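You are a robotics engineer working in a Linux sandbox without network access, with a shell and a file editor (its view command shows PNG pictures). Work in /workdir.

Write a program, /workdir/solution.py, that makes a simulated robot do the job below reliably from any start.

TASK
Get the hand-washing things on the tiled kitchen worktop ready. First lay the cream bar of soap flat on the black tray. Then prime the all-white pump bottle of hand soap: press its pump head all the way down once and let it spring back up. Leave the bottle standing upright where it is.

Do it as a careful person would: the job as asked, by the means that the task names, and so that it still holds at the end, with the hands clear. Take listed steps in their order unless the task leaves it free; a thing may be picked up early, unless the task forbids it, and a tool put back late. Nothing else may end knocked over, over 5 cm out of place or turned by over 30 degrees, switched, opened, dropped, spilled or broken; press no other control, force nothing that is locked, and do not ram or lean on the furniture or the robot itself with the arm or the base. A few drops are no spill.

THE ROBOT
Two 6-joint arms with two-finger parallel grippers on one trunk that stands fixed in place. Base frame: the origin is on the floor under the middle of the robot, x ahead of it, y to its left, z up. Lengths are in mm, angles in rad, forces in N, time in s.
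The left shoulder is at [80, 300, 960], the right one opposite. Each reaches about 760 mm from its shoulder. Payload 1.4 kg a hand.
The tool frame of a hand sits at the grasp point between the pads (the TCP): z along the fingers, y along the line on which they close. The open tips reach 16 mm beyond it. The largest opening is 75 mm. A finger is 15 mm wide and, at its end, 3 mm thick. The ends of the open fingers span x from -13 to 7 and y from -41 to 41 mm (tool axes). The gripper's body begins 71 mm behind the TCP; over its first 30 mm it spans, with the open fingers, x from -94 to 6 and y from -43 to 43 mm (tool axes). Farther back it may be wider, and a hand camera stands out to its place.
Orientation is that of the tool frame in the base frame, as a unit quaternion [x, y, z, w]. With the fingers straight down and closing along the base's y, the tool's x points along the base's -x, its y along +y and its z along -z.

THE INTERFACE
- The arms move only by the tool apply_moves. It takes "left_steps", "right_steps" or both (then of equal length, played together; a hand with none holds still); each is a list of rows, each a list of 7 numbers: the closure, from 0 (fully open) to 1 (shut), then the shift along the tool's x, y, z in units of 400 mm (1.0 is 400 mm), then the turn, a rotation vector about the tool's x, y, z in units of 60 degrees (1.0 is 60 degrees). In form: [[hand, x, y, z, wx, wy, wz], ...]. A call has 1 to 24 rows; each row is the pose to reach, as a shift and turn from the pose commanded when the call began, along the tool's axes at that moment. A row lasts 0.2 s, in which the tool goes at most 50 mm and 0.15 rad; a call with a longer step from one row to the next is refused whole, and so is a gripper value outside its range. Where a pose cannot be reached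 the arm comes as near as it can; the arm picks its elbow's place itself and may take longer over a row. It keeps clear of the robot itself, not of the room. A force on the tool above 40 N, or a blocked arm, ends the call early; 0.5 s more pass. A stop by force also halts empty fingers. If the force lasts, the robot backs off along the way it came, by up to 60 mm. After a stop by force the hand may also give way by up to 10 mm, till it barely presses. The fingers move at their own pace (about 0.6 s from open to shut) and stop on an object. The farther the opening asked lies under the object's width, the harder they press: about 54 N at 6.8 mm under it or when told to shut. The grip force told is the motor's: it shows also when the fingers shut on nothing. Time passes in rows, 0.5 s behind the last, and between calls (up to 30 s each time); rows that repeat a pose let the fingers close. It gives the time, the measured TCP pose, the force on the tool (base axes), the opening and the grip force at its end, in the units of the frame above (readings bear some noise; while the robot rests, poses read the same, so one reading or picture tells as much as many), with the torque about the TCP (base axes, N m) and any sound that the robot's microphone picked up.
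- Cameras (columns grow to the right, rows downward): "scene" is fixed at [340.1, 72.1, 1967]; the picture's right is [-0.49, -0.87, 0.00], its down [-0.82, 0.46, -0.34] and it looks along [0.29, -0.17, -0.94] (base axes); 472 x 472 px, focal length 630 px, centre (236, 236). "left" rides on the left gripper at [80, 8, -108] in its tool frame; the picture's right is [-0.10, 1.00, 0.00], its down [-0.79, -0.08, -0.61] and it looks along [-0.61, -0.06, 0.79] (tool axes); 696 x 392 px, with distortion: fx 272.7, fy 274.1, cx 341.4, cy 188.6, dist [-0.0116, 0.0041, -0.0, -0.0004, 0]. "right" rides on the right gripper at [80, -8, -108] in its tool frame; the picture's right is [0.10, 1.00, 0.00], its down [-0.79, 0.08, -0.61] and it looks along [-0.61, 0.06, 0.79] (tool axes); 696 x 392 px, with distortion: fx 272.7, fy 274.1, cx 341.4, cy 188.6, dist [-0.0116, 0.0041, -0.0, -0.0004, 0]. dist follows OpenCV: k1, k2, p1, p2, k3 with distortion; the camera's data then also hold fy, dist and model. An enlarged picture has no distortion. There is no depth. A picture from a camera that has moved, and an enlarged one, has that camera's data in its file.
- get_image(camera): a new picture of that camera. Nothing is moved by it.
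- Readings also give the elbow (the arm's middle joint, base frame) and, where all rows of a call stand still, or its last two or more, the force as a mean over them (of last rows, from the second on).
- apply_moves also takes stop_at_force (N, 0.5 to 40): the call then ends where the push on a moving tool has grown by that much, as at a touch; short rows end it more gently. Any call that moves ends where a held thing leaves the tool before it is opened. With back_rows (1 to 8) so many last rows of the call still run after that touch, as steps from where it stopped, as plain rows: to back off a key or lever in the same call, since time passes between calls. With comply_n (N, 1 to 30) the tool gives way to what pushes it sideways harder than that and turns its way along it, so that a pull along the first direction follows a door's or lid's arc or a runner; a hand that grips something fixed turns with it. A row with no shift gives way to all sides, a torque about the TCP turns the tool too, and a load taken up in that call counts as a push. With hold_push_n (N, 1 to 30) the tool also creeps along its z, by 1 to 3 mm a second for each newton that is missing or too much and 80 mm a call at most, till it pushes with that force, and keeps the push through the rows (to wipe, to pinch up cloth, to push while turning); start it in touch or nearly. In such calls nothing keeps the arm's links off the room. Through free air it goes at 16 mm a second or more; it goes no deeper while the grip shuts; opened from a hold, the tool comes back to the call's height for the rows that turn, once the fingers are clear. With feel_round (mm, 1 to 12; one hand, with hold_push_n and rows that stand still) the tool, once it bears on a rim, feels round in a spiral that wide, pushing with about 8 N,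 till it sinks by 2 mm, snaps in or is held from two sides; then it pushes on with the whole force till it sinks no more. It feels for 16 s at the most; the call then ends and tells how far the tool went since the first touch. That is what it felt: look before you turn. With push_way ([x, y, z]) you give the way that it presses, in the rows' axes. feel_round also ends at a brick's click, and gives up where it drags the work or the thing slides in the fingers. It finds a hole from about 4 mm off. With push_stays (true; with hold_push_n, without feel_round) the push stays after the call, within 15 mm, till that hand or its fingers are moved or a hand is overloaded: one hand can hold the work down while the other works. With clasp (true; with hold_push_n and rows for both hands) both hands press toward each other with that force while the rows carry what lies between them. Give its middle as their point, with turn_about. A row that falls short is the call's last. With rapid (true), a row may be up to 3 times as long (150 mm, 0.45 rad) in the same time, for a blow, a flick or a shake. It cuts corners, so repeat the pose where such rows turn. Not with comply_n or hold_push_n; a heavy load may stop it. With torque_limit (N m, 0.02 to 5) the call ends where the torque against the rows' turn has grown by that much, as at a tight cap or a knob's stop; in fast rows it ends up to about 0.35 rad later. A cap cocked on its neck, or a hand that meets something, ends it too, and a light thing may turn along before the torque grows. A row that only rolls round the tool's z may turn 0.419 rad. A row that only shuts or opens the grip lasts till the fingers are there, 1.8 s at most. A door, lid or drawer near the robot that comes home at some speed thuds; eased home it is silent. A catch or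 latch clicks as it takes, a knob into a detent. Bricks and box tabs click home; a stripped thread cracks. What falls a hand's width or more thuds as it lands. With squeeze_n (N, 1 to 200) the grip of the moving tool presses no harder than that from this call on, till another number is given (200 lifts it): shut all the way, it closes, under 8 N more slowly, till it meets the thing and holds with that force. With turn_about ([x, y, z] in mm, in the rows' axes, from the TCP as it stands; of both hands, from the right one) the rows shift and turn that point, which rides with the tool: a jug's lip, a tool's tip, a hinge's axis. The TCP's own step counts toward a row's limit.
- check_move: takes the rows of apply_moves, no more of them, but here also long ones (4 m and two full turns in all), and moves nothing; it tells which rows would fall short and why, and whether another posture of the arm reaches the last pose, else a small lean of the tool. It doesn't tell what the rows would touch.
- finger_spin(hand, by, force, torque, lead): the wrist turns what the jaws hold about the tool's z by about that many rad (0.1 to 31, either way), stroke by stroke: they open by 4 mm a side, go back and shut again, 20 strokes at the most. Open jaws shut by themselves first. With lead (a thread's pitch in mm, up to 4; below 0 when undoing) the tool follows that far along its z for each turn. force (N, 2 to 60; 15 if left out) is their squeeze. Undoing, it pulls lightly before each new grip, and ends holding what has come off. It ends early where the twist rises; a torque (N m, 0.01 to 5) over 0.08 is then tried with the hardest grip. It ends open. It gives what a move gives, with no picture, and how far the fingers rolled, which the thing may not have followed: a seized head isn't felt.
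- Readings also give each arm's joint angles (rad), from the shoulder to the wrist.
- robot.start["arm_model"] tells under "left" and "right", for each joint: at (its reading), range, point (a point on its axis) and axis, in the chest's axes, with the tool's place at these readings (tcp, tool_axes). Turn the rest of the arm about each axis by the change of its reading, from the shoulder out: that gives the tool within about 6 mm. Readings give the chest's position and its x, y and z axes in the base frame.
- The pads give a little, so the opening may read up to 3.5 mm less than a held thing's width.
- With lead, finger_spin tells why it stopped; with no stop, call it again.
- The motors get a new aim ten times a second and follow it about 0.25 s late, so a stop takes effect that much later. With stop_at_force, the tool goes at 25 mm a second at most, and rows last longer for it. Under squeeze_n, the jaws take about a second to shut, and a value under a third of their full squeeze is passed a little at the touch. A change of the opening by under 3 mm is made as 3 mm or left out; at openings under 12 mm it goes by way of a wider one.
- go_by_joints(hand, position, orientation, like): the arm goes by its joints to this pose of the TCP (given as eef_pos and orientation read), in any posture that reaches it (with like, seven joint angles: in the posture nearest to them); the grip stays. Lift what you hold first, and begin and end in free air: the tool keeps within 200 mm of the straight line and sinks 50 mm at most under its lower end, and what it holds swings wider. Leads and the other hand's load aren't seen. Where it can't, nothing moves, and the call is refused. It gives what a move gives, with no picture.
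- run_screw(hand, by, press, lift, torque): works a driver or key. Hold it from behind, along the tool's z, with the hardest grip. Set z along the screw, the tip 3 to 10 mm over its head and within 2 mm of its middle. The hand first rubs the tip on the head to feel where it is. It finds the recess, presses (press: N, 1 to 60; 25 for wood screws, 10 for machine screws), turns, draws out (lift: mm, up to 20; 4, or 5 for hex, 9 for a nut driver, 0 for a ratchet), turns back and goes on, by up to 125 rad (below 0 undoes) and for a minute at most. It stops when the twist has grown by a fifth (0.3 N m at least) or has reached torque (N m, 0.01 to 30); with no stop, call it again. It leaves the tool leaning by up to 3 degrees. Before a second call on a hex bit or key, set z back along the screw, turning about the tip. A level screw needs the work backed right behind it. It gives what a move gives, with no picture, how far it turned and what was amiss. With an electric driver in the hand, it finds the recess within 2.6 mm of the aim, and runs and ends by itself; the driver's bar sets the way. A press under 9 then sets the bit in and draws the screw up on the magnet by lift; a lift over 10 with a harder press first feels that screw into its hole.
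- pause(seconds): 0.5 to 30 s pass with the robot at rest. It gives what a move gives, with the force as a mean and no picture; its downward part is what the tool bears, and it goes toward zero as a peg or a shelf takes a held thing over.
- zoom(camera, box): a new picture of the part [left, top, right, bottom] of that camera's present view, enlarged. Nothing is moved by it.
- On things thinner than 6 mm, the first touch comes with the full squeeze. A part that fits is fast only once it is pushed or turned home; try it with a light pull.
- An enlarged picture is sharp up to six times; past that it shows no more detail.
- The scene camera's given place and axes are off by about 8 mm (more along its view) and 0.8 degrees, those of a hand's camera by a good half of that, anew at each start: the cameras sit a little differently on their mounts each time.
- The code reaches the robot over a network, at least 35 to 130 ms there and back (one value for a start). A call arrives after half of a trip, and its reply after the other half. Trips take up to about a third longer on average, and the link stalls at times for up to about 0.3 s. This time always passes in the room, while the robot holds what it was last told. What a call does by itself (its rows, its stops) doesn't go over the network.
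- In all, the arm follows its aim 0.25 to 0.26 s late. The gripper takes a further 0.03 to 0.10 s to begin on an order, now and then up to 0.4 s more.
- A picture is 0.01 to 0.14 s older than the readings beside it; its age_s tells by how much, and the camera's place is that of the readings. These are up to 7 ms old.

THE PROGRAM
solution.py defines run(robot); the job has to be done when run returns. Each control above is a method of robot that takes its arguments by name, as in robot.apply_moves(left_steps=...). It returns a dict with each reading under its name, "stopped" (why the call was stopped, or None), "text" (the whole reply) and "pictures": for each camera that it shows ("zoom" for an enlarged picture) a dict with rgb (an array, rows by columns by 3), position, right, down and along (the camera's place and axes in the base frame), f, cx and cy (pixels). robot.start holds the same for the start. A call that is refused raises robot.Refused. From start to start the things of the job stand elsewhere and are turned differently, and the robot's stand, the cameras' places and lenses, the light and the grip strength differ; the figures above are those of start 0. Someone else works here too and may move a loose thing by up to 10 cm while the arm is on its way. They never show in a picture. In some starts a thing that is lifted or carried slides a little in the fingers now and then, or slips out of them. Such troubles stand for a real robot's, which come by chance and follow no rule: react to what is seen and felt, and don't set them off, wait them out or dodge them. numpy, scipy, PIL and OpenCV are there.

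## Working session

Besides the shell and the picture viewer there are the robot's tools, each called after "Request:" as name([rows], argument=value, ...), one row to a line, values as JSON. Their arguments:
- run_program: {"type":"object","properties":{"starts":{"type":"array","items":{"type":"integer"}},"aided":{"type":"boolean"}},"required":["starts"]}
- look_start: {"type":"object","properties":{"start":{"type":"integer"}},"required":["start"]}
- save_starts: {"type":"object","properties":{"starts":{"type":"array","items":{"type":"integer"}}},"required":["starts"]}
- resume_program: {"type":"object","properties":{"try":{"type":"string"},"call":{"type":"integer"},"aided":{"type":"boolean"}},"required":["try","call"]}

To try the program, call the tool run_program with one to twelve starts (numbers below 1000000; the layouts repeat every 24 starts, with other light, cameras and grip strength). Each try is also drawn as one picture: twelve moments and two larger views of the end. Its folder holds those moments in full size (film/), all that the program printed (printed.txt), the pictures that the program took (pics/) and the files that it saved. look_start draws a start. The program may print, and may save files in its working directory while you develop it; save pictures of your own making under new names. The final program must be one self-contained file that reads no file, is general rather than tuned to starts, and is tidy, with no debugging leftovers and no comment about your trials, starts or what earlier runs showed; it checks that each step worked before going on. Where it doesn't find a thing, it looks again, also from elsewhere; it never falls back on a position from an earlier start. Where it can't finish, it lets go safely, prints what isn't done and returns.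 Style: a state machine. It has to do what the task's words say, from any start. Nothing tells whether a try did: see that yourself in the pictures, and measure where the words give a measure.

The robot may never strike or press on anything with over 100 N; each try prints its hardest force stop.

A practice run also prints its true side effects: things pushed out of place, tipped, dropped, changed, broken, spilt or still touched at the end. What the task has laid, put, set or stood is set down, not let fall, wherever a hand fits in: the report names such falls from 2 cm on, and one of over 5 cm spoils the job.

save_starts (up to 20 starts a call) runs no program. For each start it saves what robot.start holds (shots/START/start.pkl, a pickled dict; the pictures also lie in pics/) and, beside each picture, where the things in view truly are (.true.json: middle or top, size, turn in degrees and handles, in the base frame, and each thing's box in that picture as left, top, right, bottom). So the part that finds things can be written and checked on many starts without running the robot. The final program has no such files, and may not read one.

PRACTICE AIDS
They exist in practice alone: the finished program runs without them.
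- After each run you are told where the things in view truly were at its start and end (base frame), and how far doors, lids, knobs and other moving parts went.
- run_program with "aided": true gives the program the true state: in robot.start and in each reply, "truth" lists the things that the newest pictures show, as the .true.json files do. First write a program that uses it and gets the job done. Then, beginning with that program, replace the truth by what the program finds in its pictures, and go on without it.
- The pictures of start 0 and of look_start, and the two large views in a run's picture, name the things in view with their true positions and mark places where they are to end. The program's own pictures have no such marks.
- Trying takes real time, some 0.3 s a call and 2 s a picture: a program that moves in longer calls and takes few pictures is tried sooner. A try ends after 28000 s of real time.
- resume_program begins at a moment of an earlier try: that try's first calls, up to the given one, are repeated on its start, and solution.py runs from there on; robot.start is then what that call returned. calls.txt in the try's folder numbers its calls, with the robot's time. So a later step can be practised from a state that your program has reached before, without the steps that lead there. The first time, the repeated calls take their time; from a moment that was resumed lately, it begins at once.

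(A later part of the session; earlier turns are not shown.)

```bash
cd /workdir && cat parts/p3*.py parts/p4*.py
```

```text
class Tiles:
    """The worktop's tile pattern as seen from above; it tells where a hand's camera truly is."""
    STEP = 1.5
    PATCH = 15

    def __init__(self, views):
        self.points = ground(self.STEP, TOP)
        self.pattern = np.zeros(self.points.shape[:2], np.float32)
        self.seen = np.zeros(self.pattern.shape, bool)
        tiled = np.zeros(self.pattern.shape, np.uint8)
        for view in views:
            tones, seen = view.plan(self.points)
            bright, usual, _ = tile_tones(view)
            self.pattern[seen] = self.detail(tones[..., 1], seen)[seen]
            tiled[seen] = ((tones[..., 0] > bright - 0.5) & (tones[..., 2] < 0.25))[seen]
            self.seen |= seen
        tiled = cv2.morphologyEx(tiled, cv2.MORPH_CLOSE, np.ones((9, 9), np.uint8))
        self.tiled = cv2.morphologyEx(tiled, cv2.MORPH_OPEN, np.ones((15, 15), np.uint8))
        self.room_map = cv2.distanceTransform(self.tiled, cv2.DIST_L2, 5) * self.STEP

    def detail(self, blue, seen):
        weight = seen.astype(np.float32)
        fine, coarse = (blur(blue * weight, size / self.STEP) / np.maximum(blur(weight, size / self.STEP), 1e-3)
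                        for size in (1.5, 10))
        return (fine - coarse) * weight

    def room(self, points):
        """How far these points lie inside the tiled top, away from sink, hob, tray and edge."""
        return sample(self.room_map, ((points[..., :2] - self.points[0, 0, :2]) / self.STEP)[..., ::-1])

    def in_sight(self, view, points):
        """Which points of the worktop a hand's camera sees from near and steeply enough."""
        d = points - view.p
        near = np.hypot(d[..., 0], d[..., 1]) < min(330, 5.5 * (view.p[2] - TOP))
        return near & (d @ view.R[:, 2] > 20) & view.shows(view.project(points))

    def matches(self, view, search):
        """Where patches of the picture fall on the worktop, and where they are in the pattern."""
        half, n = self.PATCH, int(search / self.STEP)
        seen = self.in_sight(view, self.points)
        detail = self.detail(view.plan(self.points)[0][..., 1], seen)
        whole = cv2.blur(seen.astype(np.float32), (2 * half + 1,) * 2, borderType=cv2.BORDER_CONSTANT) > 0.9
        pattern = np.pad(self.pattern, n)
        pairs = []
        for i, j in np.argwhere(whole[::11, ::11]) * 11:
            patch = detail[i - half:i + half + 1, j - half:j + half + 1]
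            if patch.shape != (2 * half + 1,) * 2 or patch.std() < 0.008:
                continue
            area = pattern[i - half:i + half + 1 + 2 * n, j - half:j + half + 1 + 2 * n]
            likeness = cv2.matchTemplate(area, patch, cv2.TM_CCOEFF_NORMED)
            a, b = np.unravel_index(likeness.argmax(), likeness.shape)
            if likeness[a, b] > 0.55 and 0 < a < 2 * n and 0 < b < 2 * n:
                before, peak, after = np.transpose([likeness[a - 1:a + 2, b], likeness[a, b - 1:b + 2]])
                shift = np.array([a, b]) - n + 0.5 * (before - after) / np.minimum(before - 2 * peak + after, -1e-6)
                pairs.append((self.points[i, j], self.points[i, j] + np.r_[shift * self.STEP, 0]))
        return np.reshape(pairs, (-1, 2, 3)).transpose(1, 0, 2)

    @staticmethod
    def resect(view, expected, seen_at, truly_at, tolerance):
        """The view moved so that most patches fall on their places, and how many of them do."""
        rays = (seen_at - view.p) @ view.R
        rng = np.random.default_rng(0)

        def misses(p, R):
            d = rays @ R.T
            return (p + d * (TOP - p[2]) / np.minimum(d[:, 2:], -1e-3) - truly_at)[:, :2]

        agree, pose = np.zeros(len(rays), bool), None
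        for _ in range(250 if len(rays) >= 6 else 0):
            k = rng.choice(len(rays), 3, replace=False)
            _, turns, shifts = cv2.solveP3P(truly_at[k] - view.p, rays[k, :2] / rays[k, 2:], np.eye(3), None,
                                            cv2.SOLVEPNP_AP3P)
            for r, t in zip(turns, shifts):
                R = cv2.Rodrigues(r)[0].T
                p = view.p - R @ t.ravel()
                if np.linalg.norm(p - expected.p) < 70 and np.trace(R.T @ expected.R) > 1 + 2 * np.cos(13 * DEG):
                    near = np.linalg.norm(misses(p, R), axis=1) < tolerance
                    if near.sum() > agree.sum():
                        agree, pose = near, (p, R)
        if agree.sum() < 6:
            return view, 0

        def nudged(v):
            return pose[0] + v[:3], matrix(v[3:] / 150) @ pose[1]

        best = least_squares(lambda v: misses(*nudged(v))[agree].ravel(), np.zeros(6), loss='soft_l1',
                             f_scale=tolerance / 4)
        return view.moved(*nudged(best.x)), agree.sum()

    def locate(self, expected):
        """The view from where it was truly taken, or None if too few tiles are known again."""
        for pitch, rise in (0, 0), (4, 0), (-4, 0), (0, -15), (0, 15), (4, -15), (-4, 15), (8, 0), (-8, 0):
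            view = expected.moved(expected.p + rise * UP, expected.R @ turn(0, pitch * DEG))
            for search, tolerance in (50, 5), (14, 3), (6, 1.5):
                seen_at, truly_at = self.matches(view, search)
                view, count = self.resect(view, expected, seen_at, truly_at, tolerance)
                if not count:
                    break
            if count >= max(20, 0.5 * len(seen_at)):
                return view
        return None


FINGER_EDGE = np.array([[7, 45.7, -18.7], [7, 42.4, -4.7], [7, 39.5, 12.5], [5, 38.8, 16], [1, 37.2, 15.7],
                        [-9.5, 37.4, 10.3], [-29, 37.8, -12.7]])


def finger_offset(views):
    """How far the open fingers seem to lie from their place, in views given in the tool frame."""
    steps = np.r_[np.arange(0.1, 2, 0.15), np.arange(2.25, 4, 0.3), np.arange(4.2, 6, 0.12)]
    edge, ahead = (np.transpose([np.interp(steps + lead, range(len(FINGER_EDGE)), c) for c in FINGER_EDGE.T])
                   for lead in (0, 0.02))
    edge, ahead = (np.stack([points, points * [1, -1, 1]]) for points in (edge, ahead))
    along = views[0].project(ahead) - views[0].project(edge)
    normals = along[..., ::-1] * [1, -1] / np.linalg.norm(along, axis=-1, keepdims=True)
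    tones = [blur(view.tones, 0.8) for view in views]

    def merit(offsets, gap):
        uv = views[0].project(edge + offsets[..., None, None, :])
        return np.mean([contrast(sample(t, uv - gap * normals) / 3, sample(t, uv + gap * normals) / 3).mean((-1, -2))
                        for t in tones], 0)

    across = np.arange(-14, 14.1, 1.0)
    offsets = np.transpose(combinations(across, across, np.arange(-15, 16, 3.0))) @ views[0].R.T
    best = offsets[merit(offsets, 1.8).argmax()]
    found = minimize(lambda offset: -merit(offset, 1.0), best, method='Nelder-Mead',
                     options=dict(initial_simplex=best + np.eye(4, 3), xatol=0.1, fatol=1))
    return found.x, -found.fun


# ---------------------------------------------------------------- moving an arm

# The hand as balls (x, y, z, radius) in the tool frame; a finger's y counts from its pad.
FINGER_BALLS = np.array([[3, 1, 13, 3], [2, 2, 3, 4.5], [0, 3, -8, 6], [-1, 4, -20, 7], [-2, 8, -35, 8],
                         [-6, 1, 9, 3], [-3, 13, -52, 9], [-3, 17, -66, 9], [-17, 2, -4, 4], [-30, 4, -22, 6],
                         [-52, 8, -42, 8], [-75, 14, -62, 12]])
BODY_BALLS = np.r_[np.transpose(combinations([-86, -44, -2], [-35, 0, 35], [-79], [9])),
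                   np.transpose(combinations([-82, -6], [-32, 32], [-97], [13])),
                   [[80, -10, -108, 19], [80, 10, -108, 19], [55, 0, -115, 14], [28, 0, -118, 15],
                    [-44, 0, -125, 36], [-44, 0, -166, 40]]]
FOREARM_RADIUS = 39.0
RELEASE = 59.0


def hand_balls(opening):
    fingers = [(FINGER_BALLS + [0, opening / 2, 0, 0]) * [1, side, 1, 1] for side in (1, -1)]
    return np.vstack(fingers + [BODY_BALLS])


def line(poses, steps):
    """Poses along straight legs through the given ones, without the first."""
    poses = np.asarray(poses, float)
    shares = np.linspace(0, 1, steps + 1)[1:, None]
    return np.concatenate([a + (b - a) * shares for a, b in zip(poses[:-1], poses[1:])])


def tool_frame(pose):
    """Place and axes of the tool for a pose: the fingertip's x, y, z, then heading, tilt and roll."""
    R = attitude(pose[..., 3], pose[..., 4], pose[..., 5])
    return pose[..., :3] - R @ TIP, R


def raised(pose, height):
    return pose + np.multiply.outer(height, [0, 0, 1, 0, 0, 0])


class Calibration:
    """How an arm truly stands: offsets of its six joints and its base, which vary with posture."""
    STEADY = np.r_[np.radians([1.2, 1.0, 1.2, 3.5, 2.5, 2.5]), 16, 16, 4] ** 2
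    VARYING = np.r_[np.full(3, 0.4 * DEG), np.full(3, 0.8 * DEG), 1.5, 1.5, 1] ** 2
    NOISE = np.r_[0.8, 0.8, 0.8, np.full(3, 0.4 * DEG)] ** 2
    REACH = 0.7

    def __init__(self, kinematics):
        self.kinematics = kinematics
        self.postures, self.frames, self.weights = np.zeros((0, 6)), [], np.zeros((0, 9))

    def covariance(self, q):
        likeness = np.exp(-((q[..., None, :] - self.postures) ** 2).sum(-1) / (2 * self.REACH ** 2))
        return self.STEADY + likeness[..., None] * self.VARYING

    def offsets(self, q):
        return (self.covariance(q) * self.weights).sum(-2)

    def frame(self, q):
        """The true place and axes of the tool at these joint readings."""
        offsets = self.offsets(q)
        p, R = self.kinematics.forward(q + offsets[..., :6])
        return p + offsets[..., 6:], R

    def readings(self, p, R):
        """The joint readings at which the tool is truly at this place."""
        q = self.kinematics.inverse(p, R)
        for _ in range(3):
            offsets = self.offsets(q)
            q = self.kinematics.inverse(p - offsets[..., 6:], R) - offsets[..., :6]
        return q

    def learn(self, q, p, R):
        """Take in that the tool was seen at this place with these joint readings."""
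        self.postures, self.weights = np.vstack([self.postures, q]), np.vstack([self.weights, np.zeros(9)])
        self.frames.append((p, R))
        n = len(self.frames)
        seen_p, seen_R = map(np.array, zip(*self.frames))
        for _ in range(3):
            offsets = self.offsets(self.postures)
            p, R = self.frame(self.postures)
            H = np.dstack([self.kinematics.jacobian(self.postures + offsets[:, :6]), np.tile(np.eye(6, 3), (n, 1, 1))])
            misses = np.c_[seen_p - p, rotvec(seen_R @ transposed(R))] + apply(H, offsets)
            gram = np.einsum('iak,ijk,jbk->iajb', H, self.covariance(self.postures), H).reshape(6 * n, 6 * n)
            shares = np.linalg.solve(gram + np.diag(np.tile(self.NOISE, n)), misses.ravel())
            self.weights = apply(transposed(H), shares.reshape(n, 6))


class Arm:
    """One arm with its gripper and camera. Its poses are true ones, in the overhead camera's frame."""

    def __init__(self, robot, hand):
        self.robot, self.hand = robot, hand
        self.kinematics = Kinematics(robot.start, hand)
        self.calibration = Calibration(self.kinematics)
        self.closure = self.load = 0.0
        self.note(robot.start)
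        self.aim = self.q
        p, R = self.kinematics.forward(self.q)
        view = View(robot.start['pictures'][hand])
        self.first_view = view.moved(R.T @ (view.p - p), R.T @ view.R)
        self.camera_place = self.first_view.p
        outward = np.sign(self.kinematics.base[1]) * 10 * DEG
        self.home = np.r_[self.kinematics.base[:2] + 320 * level(outward)[:2], 985, outward, 35 * DEG, 0]

    def note(self, reply):
        self.q = self.kinematics.angles(reply[self.hand + '_joint angles'])
        self.opening = reply[self.hand + '_opening']

    def pose(self):
        p, R = self.calibration.frame(self.q)
        return np.r_[p + R @ TIP, np.arctan2(R[1, 2], R[0, 2]), np.arccos(-R[2, 2]), np.arctan2(R[2, 1], -R[2, 0])]

    def base_offset(self):
        return self.calibration.offsets(self.q)[6:]

    def joints(self, pose):
        """The true joint angles for these poses."""
        p, R = tool_frame(pose)
        return self.kinematics.inverse(p - self.base_offset(), R)

    def readings(self, pose):
        return self.kinematics.bent(self.calibration.readings(*tool_frame(pose)))

    def holds_soap(self):
        return self.closure == 1 and 2 * SOAP_HALF[1] - 8 < self.opening < 2 * SOAP_HALF[1] + 12

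    def balls(self):
        """The arm and what it holds as generous balls (x, y, z, radius)."""
        p, R, joints, _ = self.kinematics.chain(self.q + self.calibration.offsets(self.q)[:6])
        links, hand = line(joints[1:5], 6), hand_balls(self.opening)
        if self.holds_soap():
            hand = np.r_[hand, [[*TIP, 40]]]
        return np.c_[np.r_[links, p + hand[:, :3] @ R.T] + self.base_offset(),
                     np.r_[np.full(len(links), 50), hand[:, 3] + 10]]

    def send(self, aims, **options):
        """Play one row for each set of joint aims. Gives why the robot stopped, or None."""
        for first in range(0, len(aims), 24):
            p0, R0 = self.kinematics.forward(self.aim)
            part = self.kinematics.bent(aims[first:first + 24])
            p, R = self.kinematics.forward(part)
            rows = np.c_[np.full(len(p), self.closure), (p - p0) @ R0 / 400, rotvec(R0.T @ R) / (60 * DEG)]
            reply = self.robot.apply_moves(**{self.hand + '_steps': rows.tolist()}, **options)
            self.note(reply)
            self.aim = self.q if reply['stopped'] else part[-1]
            if reply['stopped']:
                return reply['stopped']
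        return None

    def follow(self, aims, stride):
        """Go through these joint aims: at most stride mm a row, slowly near full reach, gently at both ends."""
        aims = self.kinematics.bent(np.vstack([self.aim, aims]))
        p, R = self.kinematics.forward(aims)
        lengths = np.max([np.linalg.norm(np.diff(p, axis=0), axis=1),
                          330 * np.linalg.norm(rotvec(transposed(R[:-1]) @ R[1:]), axis=1),
                          160 * np.abs(np.diff(aims, axis=0)).max(1),
                          10 * stride * np.abs(np.diff(1 / (aims[:, 2] - Kinematics.STRAIGHT)))], 0)
        way = np.r_[0, np.cumsum(lengths + 1e-6)]
        strides = np.r_[0.5, np.ones(int(way[-1] / stride)), 0.5]
        marks = np.r_[np.cumsum(strides) / strides.sum(), 1] * way[-1]
        stopped = self.send(np.transpose([np.interp(marks, way, joint) for joint in aims.T]))
        if stopped:
            raise Trouble(f'the {self.hand} arm {stopped}')

    def move(self, *poses, stride=30):
        """Move along straight legs through these poses; the aims lead by the joints' friction and load."""
        goals = self.readings(line([self.pose(), *poses], max(32 // len(poses), 2)))
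        lead, aims = self.aim - self.q - self.kinematics.give(self.q, self.load), []
        for goal, step in zip(goals, np.diff([self.q, *goals], axis=0)):
            lead = np.clip(lead + 3 * step, -PLAY, PLAY)
            aims.append(goal + lead)
        self.follow(aims + self.kinematics.give(goals, self.load), stride)

    def settle(self, pose, tolerance=2.0):
        """Shift the aim until the fingertip has come to rest at this pose."""
        goal = self.readings(pose)
        for _ in range(5):
            if np.linalg.norm(self.kinematics.jacobian(goal, TIP)[:3] @ (goal - self.q)) < tolerance:
                break
            self.follow([self.aim + goal - self.q], 10)

    def go_home(self):
        """Go the last stretch to the home pose by the joints, which also fixes the aim anew."""
        p, R = tool_frame(self.home)
        self.note(self.robot.go_by_joints(hand=self.hand, position=p.tolist(),
                                          orientation=Rotation.from_matrix(R).as_quat().tolist()))
        self.aim = self.kinematics.inverse(p, R)

    def grip(self, closure):
        self.closure = closure
        self.send(np.tile(self.aim, (5, 1)))
        self.load = SOAP_WEIGHT * self.holds_soap()

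    def picture(self):
        """What the hand's camera sees, placed where the arm is thought to be."""
        p, R = self.calibration.frame(self.q)
        view = View(self.robot.get_image(camera=self.hand)['pictures'][self.hand])
        fingers = hand_balls(self.opening)[:2 * len(FINGER_BALLS)]
        view = view.moved(p + R @ self.camera_place, R @ self.first_view.R)
        return view.behind(np.c_[p + fingers[:, :3] @ R.T, fingers[:, 3] + 3])

    def find_fingers(self):
        """Correct the camera's place on the hand by where it sees the open fingers."""
        view = self.picture().moved(self.first_view.p, self.first_view.R)
        offset, merit = finger_offset([self.first_view, view])
        if merit > 0.3:
            self.camera_place = self.first_view.p - offset

    def look(self, tiles):
        """A picture from the hand, and whether its tiles told where the hand truly is."""
        expected = self.picture()
        view = tiles.locate(expected)
        if view is None:
            return expected, False
        R = view.R @ self.first_view.R.T
        self.calibration.learn(self.q, view.p - R @ self.camera_place, R)
        return view, True
```

```bash
cd /workdir && cat parts/p5*.py
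```

```text
# ---------------------------------------------------------------- keeping clear

def both(a, b):
    """Signed distance from a solid bounded by two distances that stand square to each other."""
    return np.hypot(np.maximum(a, 0), np.maximum(b, 0)) + np.minimum(np.maximum(a, b), 0)


@dataclass
class Layout:
    """Where the things are, each as (x, y, yaw), and the height of what the soap lies on."""
    tray: np.ndarray
    bottle: np.ndarray
    soap: np.ndarray = None
    soap_base: float = TOP

    def off_tray(self, points):
        return outside(local(self.tray, points), TRAY_HALF, TRAY_CORNER)

    def off_bottle(self, points):
        return outside(local(self.bottle, points), BOTTLE_HALF, 7)

    def gap(self, points, touching=()):
        """How far these points are from all things but those named, less a margin for each."""
        z = points[..., 2]
        tray, axis = self.off_tray(points), np.linalg.norm(points[..., :2] - self.bottle[:2], axis=-1)
        gaps = {'top': both(FRONT - 20 - points[..., 0], z - TOP) - 1,
                'floor': both(tray, z - TRAY_FLOOR) - 1,
                'rim': both(np.abs(tray + 3) - 3, z - TRAY_RIM) - 2,
                'bottle': both(self.off_bottle(points), z - TRAY_FLOOR - BOTTLE_HEIGHT - 10) - 10,
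                'pump': both(axis - SPOUT - 4, np.abs(z - HEAD + 15) - 15) - 8}
        if self.soap is not None:
            gaps['soap'] = both(outside(local(self.soap, points), SOAP_HALF - 9, 1),
                                np.abs(z - self.soap_base - SOAP_HEIGHT / 2) - 3) - 9 - 4
        return np.min([gap for name, gap in gaps.items() if name not in touching], 0)

    def clearance(self, arm, poses, balls, touching=()):
        """The least gap of the hand and the forearm in each of these poses."""
        p, R, joints, _ = arm.kinematics.chain(arm.joints(poses))
        shares = np.linspace(0.4, 1, 4)[:, None]
        forearm = joints[..., 2:3, :] * (1 - shares) + joints[..., 3:4, :] * shares
        centres = np.concatenate([p[..., None, :] + balls[:, :3] @ transposed(R), forearm], -2) + arm.base_offset()
        return (self.gap(centres, touching) - np.r_[balls[:, 3], np.full(4, FOREARM_RADIUS)]).min(-1)


def soap_outline(places):
    corners = outline(SOAP_HALF, SOAP_CORNER, steps=3)
    return placed(np.asarray(places)[..., None, :], np.r_[corners, (corners[2::3] + np.roll(corners[::3], -1, 0)) / 2])


def strain(arm, poses):
    """A cost for poses near the end of the arm's reach; infinite beyond it."""
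    slack = arm.kinematics.slack(arm.joints(poses))
    return np.where(slack > 0.08, 12 * np.maximum(0.3 - slack, 0), np.inf)


def cheapest(costs, further):
    """The index and total of the least cost, with further(indices) added to it; or (None, inf)."""
    order = np.argsort(costs)[:np.isfinite(costs).sum()]
    best, least = None, np.inf
    for first in range(0, len(order), 200):
        batch = order[first:first + 200]
        if costs[batch[0]] >= least:
            break
        totals = costs[batch] + further(batch)
        if totals.min() < least:
            best, least = batch[totals.argmin()], totals.min()
    return best, least


def crowding(clearance, wanted):
    return np.where(clearance >= 0, 3 * np.maximum(1 - clearance / wanted, 0), np.inf)


def withdrawn(arm, pose, distance, height):
    """The pose drawn in toward the shoulder to at most this distance, and at least this high."""
    back = np.maximum(arm.kinematics.distance(pose) - distance, 0) * level(arm.kinematics.bearing(pose))
    return np.r_[pose[:2] - back[:2], max(pose[2], height), pose[3:]]


def find_route(arm, layout, goal):
    """Poses that lead the empty hand to the goal, well clear of everything."""
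    start, balls = arm.pose(), hand_balls(arm.opening)
    routes = []
    for distance in (800, 620, 540, 470, 400):
        for rise in (0, 25, 60, 120):
            ends = [withdrawn(arm, pose, distance, pose[2] + rise) for pose in (start, goal)]
            for middle in ([], [np.r_[ends[0][:2], max(start[2], goal[2]) + rise, ends[0][3:]]]):
                routes.append([ends[0], *middle, ends[1], goal])
    best, least = None, np.inf
    for route in routes:
        poses = line([start, *route], 14)
        apart = np.min([np.linalg.norm(poses[:, :3] - end[:3], axis=1) for end in (start, goal)], 0)
        lack = np.maximum(np.minimum(0.5 * apart, 30) - layout.clearance(arm, poses, balls), 0).max()
        length = np.linalg.norm(np.diff([start, *route], axis=0)[:, :3], axis=1).sum()
        if arm.kinematics.slack(arm.joints(poses[apart > 10])).min(initial=1) > 0 and lack + length / 100 < least:
            best, least = route, lack + length / 100
    if best is None:
        raise Trouble(f'there is no way for the {arm.hand} arm')
    return best


# ---------------------------------------------------------------- planning the moves

def poses_at(points, heading, tilt, roll=0.0):
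    return np.stack(np.broadcast_arrays(*np.moveaxis(points, -1, 0), heading, tilt, roll), -1)


def plan_survey(arm, layout, tiles):
    """Poses well clear of everything from which the hand's camera sees many tiles, the best first."""
    bearing, distance, tilt = combinations(np.arange(-45, 46, 5) * DEG, np.arange(500, 621, 20), np.radians([25, 35]))
    tips = arm.kinematics.base * [1, 1, 0] + distance[:, None] * level(bearing) + (TOP + 75) * UP
    poses = poses_at(tips, bearing, tilt)
    poses = poses[(strain(arm, poses) == 0) & (layout.clearance(arm, poses, hand_balls(OPENING)) > 45)]
    points = tiles.points[::12, ::12].reshape(-1, 3)
    points = points[tiles.room(points) > 15]
    counts = []
    for p, R in zip(*tool_frame(poses)):
        view = arm.first_view.moved(p + R @ arm.camera_place, R @ arm.first_view.R)
        counts.append(tiles.in_sight(view, points).sum())
    return poses[np.argsort(counts)[::-1]]


@dataclass
class Hold:
    """How the soap is held: the fingers' tilt, and their tips' place along it and above its underside."""
    tilt: float
    along: float
    cost: float
    height: float = 5.0

    def poses(self, places, base, skew=0.0, lean=0.0):
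        """The poses that hold the soap at these places; their yaw points away from the arm."""
        tips = placed(places, np.array([self.along, 0, self.height])) + np.multiply.outer(base, UP)
        return poses_at(tips, places[..., 2] + skew, self.tilt + lean)


HOLDS = [Hold(36 * DEG, -3, 0), Hold(28 * DEG, -3, 0), Hold(42 * DEG, -4, 0.5), Hold(20 * DEG, -2, 1),
         Hold(46 * DEG, -8, 2), Hold(48 * DEG, -14, 4), Hold(49 * DEG, -19, 7)]


def drawn_back(poses, distance):
    """The poses drawn back along the fingers."""
    back = -distance * tool_frame(poses)[1][..., 2]
    return poses + np.concatenate([back, 0 * back], -1)


def plan_grasp(arm, layout, hold):
    """The pose in which this arm takes the soap with this hold, and its cost."""
    bearing = arm.kinematics.bearing(layout.soap)
    skew, rise = combinations(np.radians([0, -6, 6, -12, 12]), [0, 3, 6, 10, 14])
    place = np.r_[layout.soap[:2], bearing + half_turns(layout.soap[2] - bearing)]
    poses = hold.poses(np.tile(place, (len(skew), 1)), layout.soap_base + rise, skew)
    balls = hand_balls(OPENING)

    def further(k):
        gaps = [layout.clearance(arm, drawn_back(poses[k], back), balls, ['soap']) for back in (0, 20, 50)]
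        return crowding(np.min(gaps, 0), 1)

    costs = hold.cost + (skew / (7 * DEG)) ** 2 + rise + strain(arm, poses)
    on_rim = np.ptp(np.sign(layout.off_tray(soap_outline(place)) + 3)) > 0
    best, cost = cheapest(np.where(on_rim | (rise <= 3), costs, np.inf), further)
    return (None if best is None else poses[best]), cost


def plan_put(arm, layout, hold, places, base, costs):
    """The best of these places to lay the held soap down at: the pose, the place and the cost."""
    options = [(0, 0), (0, 3), (4, 0), (4, 4), (7, 5), (9, 9)]
    lean, rise = np.repeat(options, len(places), 0).T
    places, costs = np.tile(places, (len(options), 1)), np.tile(costs, len(options))
    poses = hold.poses(places, base + rise, lean=lean * DEG)
    balls = hand_balls(RELEASE)

    def further(k):
        gaps = [layout.clearance(arm, moved, balls, ['soap', 'floor'])
                for moved in (poses[k], raised(poses[k], 30), drawn_back(poses[k], 50))]
        return crowding(np.min(gaps, 0), 3)

    best, cost = cheapest(costs + 0.7 * lean + 0.5 * rise + strain(arm, poses), further)
    return (None, None, cost) if best is None else (poses[best], places[best], cost)


def places_before(arm, points, turns):
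    """Soap places at these points, turned by each of these angles from the arm's bearing."""
    yaws = arm.kinematics.bearing(points)[:, None] + turns
    return np.c_[np.repeat(points[:, :2], len(turns), 0), yaws.ravel()]


def plan_put_on_tray(arm, layout, hold):
    points = placed(layout.tray, np.transpose(combinations(np.arange(-117, 118, 6), np.arange(-66, 67, 4), [0])))
    places = places_before(arm, points[arm.kinematics.distance(points) < 750], np.arange(-40, 41, 10) * DEG)
    edges = soap_outline(places)
    inside = -layout.off_tray(edges).max(-1, initial=-np.inf) - TRAY_WALL
    apart = layout.off_bottle(edges).min(-1, initial=np.inf)
    costs = np.maximum(20 - inside, 0) ** 2 / 25 + np.maximum(40 - apart, 0) ** 2 / 130
    usable = (inside > 2) & (apart > 6)
    return plan_put(arm, layout, hold, places[usable], TRAY_FLOOR, costs[usable])


class Handiness:
    """Judges how well the soap lies for being taken: in mm beyond an easy reach, so less is better."""
    TURNS = np.arange(0, 91, 5) * DEG

    def __init__(self, arms, layout, tiles):
        self.arms, self.layout, self.tiles = arms, layout, tiles
        tray_costs = [min(hold.cost + plan_put_on_tray(arm, layout, hold)[2] for hold in HOLDS[2::2]) for arm in arms]
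        if not np.isfinite(min(tray_costs)):
            raise Trouble('no place on the tray is within reach')
        self.placers = [arm for arm, cost in zip(arms, tray_costs) if cost <= min(tray_costs) + 6]
        kinematics, distances = arms[0].kinematics, np.arange(350, 760, 2.0)
        turns, distance = np.meshgrid(self.TURNS, distances, indexing='ij')
        places = np.dstack([kinematics.base[0] + distance, kinematics.base[1] + 0 * distance, turns])
        slack = kinematics.slack(kinematics.inverse(*tool_frame(HOLDS[4].poses(places, TOP))))
        self.reach = np.where(slack > 0.14, distance, distances[0]).max(1)

    def overreach(self, arm, places):
        turned = np.abs(half_turns(places[..., 2] - arm.kinematics.bearing(places)))
        reach = np.interp(turned, self.TURNS, self.reach)
        return arm.kinematics.distance(places) - reach

    def room(self, places):
        """How far the soap lies from the tray and from the ends of the tiles."""
        edges = soap_outline(places)
        return np.minimum(self.tiles.room(edges), self.layout.off_tray(edges)).min(-1)

    def __call__(self, places, arms):
        costs = [np.maximum(self.overreach(arm, places), -35) + 12 * (arm not in self.placers) for arm in arms]
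        beside_tray = self.layout.off_tray(soap_outline(places)).min(-1)
        return np.min(costs, 0) + np.maximum(25 - beside_tray, 0)


def plan_put_on_tiles(arm, layout, hold, handiness):
    """A place on the tiles from which an arm that reaches the tray can take the soap."""
    points = np.transpose(combinations(np.arange(FRONT + 30, 700, 10), np.arange(-330, 330, 10), [0]))
    places = places_before(arm, points, np.arange(-60, 61, 10) * DEG)
    room = handiness.room(places)
    places, room = places[room > 8], room[room > 8]
    costs = (handiness(places, handiness.placers) + 35) / 5 + np.maximum(25 - room, 0) / 5
    return plan_put(arm, layout, hold, places, TOP, costs + np.linalg.norm(places[:, :2] - layout.soap[:2], axis=1) / 200)


PUSH_STEP = 3.0
PUSH_ATTITUDES = [(32, 0, 0), (42, 0, 0), (49, 0, 1), (56, 45, 3), (56, -45, 3), (62, 65, 5), (62, -65, 5),
                  (68, 85, 8), (68, -85, 8)]  # tilt, roll, cost


def footprint(poses):
    """The shut fingers as discs at the soap's height: centres and radii."""
    p, R = tool_frame(poses)
    balls = hand_balls(0)[np.r_[0:6, len(FINGER_BALLS):len(FINGER_BALLS) + 6]]
    centres = p[..., None, :] + balls[:, :3] @ transposed(R)
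    over = np.maximum(np.abs(centres[..., 2] - TOP - SOAP_HEIGHT / 2) - 3, 0)
    square = (balls[:, 3] + 9) ** 2 - over ** 2
    return centres[..., :2], np.where(square > 0, np.sqrt(np.abs(square)) - 9, -1000)


def slide(soap, centres, radii, ways, friction, steps):
    """The soap's places, step by step, while discs push it slowly along these ways."""
    gyration = 26.0
    places, n = np.tile(soap, (len(ways), 1)), np.arange(len(ways))
    course = []
    for step in range(1, steps + 1):
        uv = local(places[:, None], centres + step * PUSH_STEP * ways[:, None])
        depths = radii - outside(uv, SOAP_HALF, SOAP_CORNER)
        deepest = depths.argmax(1)
        uv, depth = uv[n, deepest], np.maximum(depths[n, deepest], 0)
        core = np.clip(uv, SOAP_CORNER - SOAP_HALF, SOAP_HALF - SOAP_CORNER)
        normal = (core - uv) / (np.linalg.norm(core - uv, axis=1, keepdims=True) + 1e-9)
        tangent = normal[:, ::-1] * [-1, 1]
        lever = (core - SOAP_CORNER * normal)[:, ::-1] * [-1, 1] / gyration
        way = local(places * [0, 0, 1], ways)
        stuck = way - lever * ((lever * way).sum(1) / (1 + (lever ** 2).sum(1)))[:, None]
        slant = (stuck * tangent).sum(1) / np.maximum((stuck * normal).sum(1), 1e-6)
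        force = normal + np.clip(slant, -friction, friction)[:, None] * tangent
        twist = (lever * force).sum(1)
        amount = depth / np.maximum(1 + twist * (lever * normal).sum(1), 0.3)
        places = places + amount[:, None] * np.c_[local(places * [0, 0, -1], force), twist / gyration]
        course.append(places)
    return np.stack(course, 1)


def plan_push(arm, layout, handiness):
    """The push with shut fingers that leaves the soap handiest: first pose, last pose and cost."""
    steps, soap = 30, layout.soap
    angle, aside, kind = combinations(np.arange(0, 360, 15) * DEG, np.arange(-42, 43, 6.0), range(len(PUSH_ATTITUDES)))
    tilt, roll, costs = np.array(PUSH_ATTITUDES, float)[kind].T
    ways = level(angle)
    poses = poses_at(np.r_[soap[:2], TOP + 9] + aside[:, None] * level(angle + np.pi / 2),
                     arm.kinematics.bearing(soap), tilt * DEG, roll * DEG)

    centres, radii = footprint(poses)
    backs = np.arange(90, -20, -2.0)
    touches = np.array([(outside(local(soap, centres - back * ways[:, None, :2]), SOAP_HALF, SOAP_CORNER)
                         - radii).min(1) < 9 for back in backs])
    poses[:, :3] -= (backs[touches.argmax(0)] + 2)[:, None] * ways
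    usable = touches.any(0) & np.isfinite(strain(arm, poses))
    poses, ways, costs = poses[usable], ways[usable], costs[usable]
    if not usable.any():
        return None, None, np.inf

    lengths = PUSH_STEP * np.arange(1, steps + 1)
    ends = poses[:, None] + lengths[:, None] * np.c_[ways, 0 * ways][:, None]
    costs = costs[:, None] + 0.1 * lengths + np.maximum.accumulate(strain(arm, ends), 1)
    centres, radii = footprint(poses)
    least_room = min(handiness.room(soap) - 1, 10)
    trials = [(0.2, 3), (0.2, -3), (0.6, 3), (0.6, -3)]
    for friction, miss in trials:
        course = slide(soap, centres + miss * ways[:, None, 1::-1] * [-1, 1], radii, ways[:, :2], friction, steps)
        cramped = np.maximum.accumulate(np.maximum(least_room - handiness.room(course), 0), 1)
        costs = costs + (handiness(course, handiness.arms) + 10 * cramped) / len(trials)

    def further(k):
        first, last, balls = poses[k // steps], ends.reshape(-1, 6)[k], hand_balls(0)
        gaps = [layout.clearance(arm, pose, balls, touching)
                for pose, touching in ((first, []), ((first + last) / 2, ['soap']), (last, ['soap']))]
        return crowding(np.min(gaps, 0), 3) + strain(arm, raised(first, 30)) + strain(arm, raised(last, 30))

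    best, cost = cheapest(costs.ravel(), further)
    return (None, None, cost) if best is None else (poses[best // steps], ends.reshape(-1, 6)[best], cost)


def carry_route(arm, layout, hold, goal):
    """Poses that carry the soap low over the worktop to above the goal, round the bottle."""
    start = arm.pose()
    body = np.transpose(combinations([-25, 0, 25], [-12, 12], [12])) - [hold.along, 0, hold.height]
    balls = np.r_[hand_balls(2 * SOAP_HALF[1]), np.c_[body @ attitude(0, hold.tilt) + TIP, np.full(6, 13)]]
    best, least = None, np.inf
    for bow, share in itertools.product((0, 25, 50, 80, 120), (0.5, 0.25, 0.75, 1)):
        middle = start + (goal - start) * share
        route = [withdrawn(arm, middle, arm.kinematics.distance(middle) - bow, goal[2]), goal]
        poses = line([start, *route], 16)
        lack = np.maximum(8 - layout.clearance(arm, poses, balls, ['soap', 'top', 'floor', 'rim']), 0).max()
        cost = lack + max(FRONT + 10 - poses[:, 0].min(), 0) / 10 + bow / 50
        if cost < least:
            best, least = route, cost
    return best


def press_force(arm, q):
    """The force to press with: as much as any pump needs, as far as the soft wrist can give it."""
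    return np.minimum(PRESS_FORCE, WRIST_GIVE / np.abs(arm.kinematics.give(q, 1.0)[..., 3]))


def plan_press(arm, layout, head):
    """The pose with the fingertips lying nearly level across the pump head, and its cost."""
    tilt, beyond = combinations(np.arange(70, 106, 2), np.arange(9, -8, -2))
    heading = arm.kinematics.bearing(head)
    poses = poses_at(head + beyond[:, None] * level(heading), heading, tilt * DEG)
    poses = raised(poses, 4 + (beyond + PUMP_RADIUS) * np.maximum(tilt - 90, 0) * DEG)
    weak = PRESS_FORCE - press_force(arm, arm.joints(poses))
    costs = weak / 4 + ((tilt - 83) / 8) ** 2 + ((9 - beyond) / 4) ** 2 + strain(arm, raised(poses, 8))
    balls = hand_balls(PRESS_OPENING)

    def further(k):
        stops = raised(poses[k], -PUMP_STROKE), raised(drawn_back(poses[k], 90), 15)
        return crowding(np.min([layout.clearance(arm, stop, balls, ['pump']) for stop in stops], 0), 15)

    best, cost = cheapest(costs, further)
    return (None if best is None else poses[best]), cost
```

```bash
cd /workdir && cat parts/p6*.py; cat dev.py; cat tools/ed.py
```

```text
# ---------------------------------------------------------------- looking from above

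class Overhead:
    """The fixed camera over the worktop."""

    def __init__(self, robot):
        self.robot = robot
        self.correction = np.zeros(3)
        self.given = View(robot.start['pictures']['scene'])

    def corrected(self, picture):
        view = View(picture)
        return view.moved(view.p + self.correction, view.R)

    def whole(self):
        return self.corrected(self.robot.get_image(camera='scene')['pictures']['scene'])

    def around(self, point, reach):
        """An enlarged view of all within this reach of the point."""
        half = reach * self.given.scale(point)
        middle = np.clip(self.given.project(point - self.correction), half, self.given.size - half)
        box = np.r_[middle - half, middle + half].tolist()
        return self.corrected(self.robot.zoom(camera='scene', box=box)['pictures']['zoom'])

    def sweep(self, shift=0.0):
        """Enlarged views that together cover the worktop before the robot."""
        return [self.around(np.array([x + shift, y + shift, TOP]), 160) for x in (620, 820) for y in (-270, -30, 210)]

    def find_distance(self, whole):
        """Correct the camera's place along its view by the size at which it sees the tray."""
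        place = self.find_tray(whole)
        _, height, _ = fit_tray(self.around(np.r_[place[:2], TOP], 200), place, rise=15)
        self.correction = self.given.R[:, 2] * (height - TOP) / -self.given.R[2, 2]

    def find_tray(self, whole):
        place, _, merit = max((fit_tray(whole, guess) for _, guess in tray_places(whole)), key=lambda fit: fit[2])
        if merit < 0.4:
            raise Trouble('the tray is not in sight')
        return place

    def find_bottle(self, whole, tray, balls):
        for _, guess in bottle_places(whole, tray)[:3]:
            place, merit = fit_bottle(self.around(np.r_[guess[:2], TOP + 90], 90).behind(balls), guess)
            if merit > 0.5:
                return place
        raise Trouble('no upright bottle is in sight')

    def find_things(self, balls=np.zeros((0, 4))):
        """The tray's and the bottle's places, in a view of which these balls hide a part."""
        whole = self.whole().behind(balls)
        tray = self.find_tray(whole)
        return tray, self.find_bottle(whole, tray, balls)

    def confirms(self, layout, balls):
        """Whether the tray and the bottle are still in their places, as far as they can be seen."""
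        view = self.around(np.r_[layout.tray[:2], TOP + 40], 190).behind(balls)
        tray, _, merit = fit_tray(view, layout.tray)
        note('watch', tray - layout.tray, merit, share_in_sight(view, TRAY_SHAPE, layout.tray, TOP))
        if merit < 0.4 or shift(tray, layout.tray) > 4:
            return False
        share = share_in_sight(view, BOTTLE_SHAPE, layout.bottle, TRAY_FLOOR)
        bottle, merit = fit_bottle(view, layout.bottle)
        note('     ', bottle - layout.bottle, merit, share)
        return share < 0.25 or merit > 0.4 and shift(bottle, layout.bottle, 0) < 4

    def find_soap(self, layout, views):
        """The soap's place and the height of what it lies on, or None."""
        def base(place):
            return TRAY_FLOOR if layout.off_tray(place) < 0 else TOP

        found = [(score, place, view) for view in views for score, place in soap_places(view)
                 if layout.off_bottle(place) > 20]
        fits = [fit_soap(view, place, base(place)) for _, place, view in sorted(found, key=lambda f: -f[0])[:5]]
        for place, merit in sorted(fits, key=lambda fit: -fit[1])[:2]:
            if merit > 0.05:
                place, merit = fit_soap(self.around(np.r_[place[:2], TOP + 12], 80), place, base(place), shift=3)
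                if merit > 0.15 and layout.off_bottle(place) > 20:
                    return place, base(place)
        return None


# ---------------------------------------------------------------- the job

TEST_FORCE, TEST_SINK = 99, 1


def note(*a):
    pass


def shift(place, former, radius=100):
    """How far a thing has moved, counting its turn at this radius."""
    return np.linalg.norm(place[:2] - former[:2]) + radius * abs(half_turns(place[2] - former[2]))


class Job:
    """The state machine: each state is a method that gives the next state."""

    def __init__(self, robot):
        self.robot = robot
        self.arms = [Arm(robot, 'left'), Arm(robot, 'right')]
        self.overhead = Overhead(robot)
        self.tiles = self.layout = self.handiness = None
        self.arm = self.hold = self.goal = None
        self.soap_laid = self.primed = False

    def run(self):
        state, troubles = self.prepare, 0
        for _ in range(150):
            try:
                state = state()
            except (Trouble, self.robot.Refused) as trouble:
                print(f'{state.__name__}: {trouble}')
                troubles += 1
                state = self.recover if troubles < 10 else None
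            if state is None:
                break
        if not self.soap_laid:
            print('Not done: the soap does not lie flat on the tray.')
        if not self.primed:
            print('Not done: the pump is not primed.')

    # States

    def prepare(self):
        """Take both hands out of the overhead camera's view."""
        rows = [[0, 0, 0, -rise / 400, 0, 0, 0] for rise in (20, 40, 60, 80)]
        self.robot.apply_moves(left_steps=rows, right_steps=rows)
        for arm in self.arms:
            arm.go_home()
            arm.find_fingers()
        self.overhead.find_distance(self.overhead.whole())
        return self.survey

    def survey(self):
        """Find the tray, the bottle and the soap from above, and see what is left to do."""
        former, layout = self.layout, Layout(*self.overhead.find_things())
        found = None
        if former and shift(layout.tray, self.tiles.tray) < 10:
            found = self.overhead.find_soap(layout, [self.overhead.around(np.r_[former.soap[:2], TOP], 130)])
        if found is None:
            views = self.overhead.sweep()
            self.tiles = Tiles(views)
            self.tiles.tray = layout.tray
            found = self.overhead.find_soap(layout, views) or self.overhead.find_soap(layout, self.overhead.sweep(50))
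        if found is None:
            raise Trouble('the soap is not in sight')
        layout.soap, layout.soap_base = found
        self.layout = layout
        self.soap_laid = layout.off_tray(soap_outline(layout.soap)).max() < -TRAY_WALL + 2
        if not all(arm.calibration.frames for arm in self.arms):
            return self.calibrate
        if not self.soap_laid:
            return self.choose
        return None if self.primed else self.aim

    def calibrate(self):
        """Before the arms come near anything, find where their hands truly are."""
        for arm in self.arms:
            if arm.calibration.frames:
                continue
            self.arm, poses = arm, plan_survey(arm, self.layout, self.tiles)
            while len(poses) and len(arm.calibration.frames) < 2:
                self.travel(find_route(arm, self.layout, poses[0]))
                seen = arm.look(self.tiles)[1]
                poses = poses[np.abs(poses[:, 3] - poses[0, 3]) > (22 if seen else 8) * DEG]
            if not arm.calibration.frames:
                raise Trouble(f'the {arm.hand} camera does not know the tiles again')
            self.retire()
        return self.survey

    def choose(self):
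        """Take the soap to the tray if an arm can; else hand it on, or first push it within reach."""
        layout = self.layout
        self.handiness = Handiness(self.arms, layout, self.tiles)
        grasps = [(cost, pose, arm, hold) for arm in self.arms for hold in HOLDS
                  for pose, cost in [plan_grasp(arm, layout, hold)] if pose is not None]
        plans = [(cost + self.plan_delivery(arm, hold)[2], pose, arm, hold) for cost, pose, arm, hold in grasps]
        cost, *plan = min(plans, key=lambda plan: plan[0], default=[np.inf])
        if np.isfinite(cost):
            self.goal, self.arm, self.hold = plan
            return self.pick
        *goal, cost, arm = min(((*plan_push(arm, layout, self.handiness), arm) for arm in self.arms),
                               key=lambda plan: plan[2])
        if not np.isfinite(cost):
            raise Trouble('the soap is out of reach')
        self.goal, self.arm = goal, arm
        return self.push

    def push(self):
        """Slide the soap over the tiles with the shut fingers."""
        arm, (first, last) = self.arm, self.goal
        arm.grip(1)
        self.approach(raised(first, 30))
        self.sight_soap()
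        arm.move(first, stride=10)
        arm.settle(first)
        arm.move(last, stride=6)
        back = last + (first - last) * min(1, 10 / np.linalg.norm(first - last))
        arm.move(back, raised(back, 35), stride=12)
        self.retire()
        return self.survey

    def pick(self):
        """Take the soap across its width."""
        arm = self.arm
        arm.grip(0)
        self.approach(drawn_back(self.goal, 50))
        self.sight_soap()
        arm.move(drawn_back(self.goal, 12), self.goal, stride=10)
        arm.settle(self.goal)
        arm.grip(1)
        self.check_hold()
        return self.carry

    def carry(self):
        """Lift the soap just clear of the tray's rim, and bring it over the place for it."""
        arm = self.arm
        lifted = arm.pose()
        lifted[2] = TRAY_RIM + self.hold.height + 15
        arm.move(lifted, stride=10)
        arm.settle(lifted, 3)
        self.check_hold()
        self.watch()
        self.goal, place, cost = self.plan_delivery(arm, self.hold)
        if not np.isfinite(cost):
            raise Trouble('there is no place for the soap within reach')
        above = np.r_[self.goal[:2], lifted[2], self.goal[3:]]
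        self.travel(carry_route(arm, self.layout, self.hold, above), stride=15)
        self.layout.soap = place
        arm.look(self.tiles)
        return self.put

    def put(self):
        """Lower the soap until it rests, and let go."""
        arm, near = self.arm, raised(self.goal, 16)
        self.check_hold()
        arm.move(near, stride=8)
        arm.settle(near)
        self.watch()
        self.check_hold()
        arm.move(raised(self.goal, -10), stride=5)
        note('put', arm.pose() - self.goal)
        arm.grip(1 - RELEASE / OPENING)
        arm.move(drawn_back(arm.pose(), 50), stride=10)
        self.retire()
        return self.survey

    def aim(self):
        """Bring the fingertips over the pump head, guided by the hand's camera."""
        head = np.r_[self.layout.bottle[:2], HEAD]
        pose, cost, arm = min(((*plan_press(arm, self.layout, head), arm) for arm in self.arms),
                              key=lambda plan: plan[1])
        if pose is None:
            raise Trouble('the pump is out of reach')
        self.arm = arm
        arm.grip(1 - PRESS_OPENING / OPENING)
        self.approach(raised(drawn_back(pose, 90), 18))
        for back in 45, 0:
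            seen = self.sight_pump(head)
            pose, head = pose + np.r_[seen - head, 0, 0, 0], seen
            hover = raised(drawn_back(pose, back), 18)
            arm.move(hover, stride=12)
            arm.settle(hover, 3)
        self.goal = pose, head
        return self.press

    def press(self):
        """Touch the pump head, then press it home and let it rise again in one smooth stroke."""
        arm, (pose, head) = self.arm, self.goal
        seen = self.sight_pump(head)
        pose, head = pose + np.r_[seen - head, 0, 0, 0], seen
        arm.move(raised(pose, 6), stride=5)
        resting = arm.readings(pose)
        arm.follow([resting + arm.kinematics.give(resting, -2.5)], 8)
        touch = arm.pose()
        note('touch', touch - pose, (arm.q[2] - Kinematics.STRAIGHT) / DEG)
        seen = self.sight_pump(head)
        note('miss', (seen - touch[:3]) @ turn(2, touch[3]))
        self.overhead.around(head, 60)
        shares = np.r_[np.linspace(0, 1, 12)[1:], 1, 1, 1, np.linspace(1, 0, 11)[1:]]
        forces = 2.5 + (min(press_force(arm, arm.q), TEST_FORCE) - 2.5) * shares
        sunk = arm.readings(raised(touch, -PUMP_STROKE * np.minimum(shares / 0.6, 1) * TEST_SINK))
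        arm.send(sunk + arm.kinematics.give(sunk, -forces))
        note('pressed', arm.pose() - touch, forces.max())
        seen = self.sight_pump(head)
        note('miss', (seen - arm.pose()[:3]) @ turn(2, touch[3]))
        self.primed = True
        arm.move(raised(pose, 20), stride=8)
        if self.sight_pump(head)[2] < head[2] - PUMP_STROKE / 2:
            print('Not done: the pump head has not come back up.')
        arm.move(raised(drawn_back(pose, 90), 20), stride=15)
        self.retire()
        return self.survey

    def recover(self):
        """Go on carrying if the soap is still held; else take the hand away and look anew."""
        arm = self.arm
        if arm is not None and arm.holds_soap():
            return self.carry
        if arm is not None:
            arm.load = 0.0
            arm.move(raised(drawn_back(arm.pose(), 20), 20), stride=10)
            self.retire()
        return self.survey

    # Steps that several states share

    def plan_delivery(self, arm, hold):
        """Where this arm puts the soap: on the tray, or else on the tiles for the other arm."""
        if arm in self.handiness.placers:
            pose, place, cost = plan_put_on_tray(arm, self.layout, hold)
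            if pose is not None:
                return pose, place, cost
        pose, place, cost = plan_put_on_tiles(arm, self.layout, hold, self.handiness)
        return pose, place, cost + 100

    def watch(self):
        """Look past the arm whether someone has moved the tray or the bottle."""
        layout, balls = self.layout, self.arm.balls()
        if self.overhead.confirms(layout, balls):
            return
        tray, bottle = self.overhead.find_things(balls)
        if max(shift(tray, layout.tray), shift(bottle, layout.bottle, 0)) > 4:
            layout.tray, layout.bottle = tray, bottle
            raise Trouble('the tray or the bottle has been moved')

    def travel(self, route, stride=30):
        """Go along the route, and watch before each stretch that leads toward the bottle."""
        arm = self.arm
        poses = line([arm.pose(), *route], 16)
        way = np.cumsum(np.linalg.norm(np.diff([arm.pose(), *poses], axis=0)[:, :3], axis=1))
        gaps = self.layout.clearance(arm, poses, hand_balls(arm.opening), ['top', 'floor', 'rim', 'soap'])
        risky = (gaps < 100) & (np.diff(gaps, prepend=gaps[0]) < 0)
        first, watched = 0, -np.inf
        for k in np.flatnonzero(risky):
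            if way[k] > watched + 80:
                if k > first:
                    arm.move(*poses[first:k], stride=stride)
                self.watch()
                first, watched = k, way[k]
        arm.move(*poses[first:], stride=stride)

    def approach(self, pose):
        self.travel(find_route(self.arm, self.layout, pose))
        self.arm.settle(pose, 3)
        self.watch()

    def retire(self):
        self.arm.move(*find_route(self.arm, self.layout, self.arm.home))
        self.arm.go_home()
        self.arm = None

    def sight_soap(self):
        """Fix the hand's place by the tiles, and look past the arm whether the soap is still there."""
        layout = self.layout
        self.arm.look(self.tiles)
        view = self.overhead.around(np.r_[layout.soap[:2], TOP + 12], 80).behind(self.arm.balls())
        share = share_in_sight(view, SOAP_SHAPE, layout.soap, layout.soap_base)
        place, merit = fit_soap(view, layout.soap, layout.soap_base, shift=3)
        note('soap', place - layout.soap, merit, share)

    def sight_pump(self, head):
        seen, merit = fit_pump(self.arm.picture(), head)
        note('pump', seen - head, merit)
        return seen if merit > 0.5 and np.linalg.norm(seen - head) < 20 else head

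    def check_hold(self):
        if not self.arm.holds_soap():
            raise Trouble(f'the {self.arm.hand} hand does not hold the soap')


def run(robot):
    Job(robot).run()
"""Development wrapper: runs main.py, logs every call and state to files."""
import sys,pickle,time,traceback
import numpy as np
import main
np.set_printoptions(precision=1,suppress=True,linewidth=220)
LOG=[]; P6=np.array([1,1,1,1/main.DEG,1/main.DEG,1/main.DEG]); D=np.array([1,1,1/main.DEG])
def say(*a):
    with open('trace.txt','a') as f: print(*a,file=f)
class Spy:
    def __init__(s,r): s._r=r; s.start=r.start; s.Refused=r.Refused; s.n=0; s.truth={t['name']:t for t in r.start.get('truth') or []}; s.last=r.start
    def __getattr__(s,k):
        f=getattr(s._r,k)
        def g(**kw):
            r=f(**kw); s.n+=1; s.last=r
            for t in r.get('truth') or []: s.truth[t['name']]=t
            LOG.append(('call',k,kw,r))
            if r.get('stopped'): say('   STOP',s.n,r['stopped'][:110])
            snd=[f'{x}:{r[x]}' for x in r if 'sound' in x or 'hear' in x or 'short' in x]
            if snd: say('   ',s.n,snd)
            return r
        return g
def wrap(cls,name,after):
    f=getattr(cls,name)
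    def g(s,*a,**k):
        r=f(s,*a,**k); after(s,r,*a,**k); return r
    g.__name__=name; setattr(cls,name,g)
def tr(spy,n):
    t=spy.truth.get(n); return None if t is None else np.r_[t['centre'],t.get('yaw',0),t.get('tilt',0)]
def install(spy):
    A=main.Arm; J=main.Job
    f0=A.send
    def send(s,aims,**o):
        q0,a0=s.q.copy(),s.aim.copy(); r=f0(s,aims,**o); LOG.append(('send',s.hand,q0,a0,aims,s.q.copy(),r)); return r
    A.send=send
    f1=A.look
    def look(s,tiles):
        p0=s.pose(); t=time.time(); v,ok=f1(s,tiles); LOG.append(('look',s.hand,s.q.copy(),ok,v.p,v.R,spy.n,s.pose()))
        say('   look',spy.n,s.hand,ok,'pose',s.pose()*P6,'moved',(s.pose()-p0)*P6,'%.1fs'%(time.time()-t)); return v,ok
    A.look=look
    f2=A.picture
    def picture(s):
        v=f2(s); LOG.append(('pic',s.hand,s.q.copy(),v.p,v.R,spy.n,s.pose())); return v
    A.picture=picture
    f3=A.settle
    def settle(s,pose,*a,**k):
        e0=(s.pose()-pose)[:3]; n=spy.n; r=f3(s,pose,*a,**k); say('   settle',spy.n,e0,'->',(s.pose()-pose)*P6,spy.n-n); return r
    A.settle=settle
    wrap(A,'grip',lambda s,r,c,**k: say('   grip',spy.n,s.hand,round(c,2),s.opening))
    for name in STATES:
        def mk(name):
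            f=getattr(J,name)
            def g(s):
                t=time.time(); say('>',name,spy.n,s.arm.hand if s.arm else '',(s.hold if name=='pick' else ''),*([np.reshape(s.goal,(-1,6))*P6] if name in('pick','push','put') else [s.goal[0]*P6] if name=='press' else []))
                if s.layout: LOG.append(('state',name,spy.n,main.copy.deepcopy(s.layout),s.goal))
                try: r=f(s)
                except (main.Trouble,spy.Refused) as e: say('  TROUBLE',e); raise
                if name=='survey':
                    L=s.layout; say('   soap',L.soap*D,'tray',L.tray*D,'bottle',L.bottle*D,'| true',tr(spy,'bar of soap'),tr(spy,'lacquer tray'),tr(spy,'hand soap bottle'),'%.0fs'%(time.time()-t))
                return r
            g.__name__=name; setattr(J,name,g)
        if hasattr(J,name): mk(name)
STATES=['prepare','survey','choose','push','drag','pick','carry','put','press','aim','calibrate','recover','search','give_up']
def run(robot,fn=None):
    spy=Spy(robot); install(spy); LOG.append(('start',robot.start))
    main.say=say
    def note(*a):
        say('   ',spy.n,*[(x*P6 if len(x)==6 else x*D if a[0]!='pump' else x) if isinstance(x,np.ndarray) else round(float(x),2) if isinstance(x,(float,np.floating)) else x for x in a])
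    main.note=note
    try: (fn or main.run)(spy)
    except Exception: say(traceback.format_exc()); print(traceback.format_exc()[-400:])
    finally: pickle.dump(LOG,open('log.pkl','wb'))
def sub(path, old, new):
    path='/workdir/parts/'+{1:'p1_base',2:'p2_vision',3:'p3_tiles',4:'p4_arm',5:'p5_plan',6:'p6_job'}[path]+'.py' if isinstance(path,int) else path
    s=open(path).read()
    assert s.count(old)==1, (path, s.count(old), old)
    open(path,'w').write(s.replace(old,new))
def cut(path, first, nxt, new):
    """replace from the text `first` up to (not including) `nxt`"""
    path='/workdir/parts/'+{1:'p1_base',2:'p2_vision',3:'p3_tiles',4:'p4_arm',5:'p5_plan',6:'p6_job'}[path]+'.py' if isinstance(path,int) else path
    s=open(path).read()
    assert s.count(first)==1, (path, s.count(first), first)
    a=s.index(first); b=len(s) if nxt is None else s.index(nxt,a+1)
    open(path,'w').write(s[:a]+new+s[b:])
```

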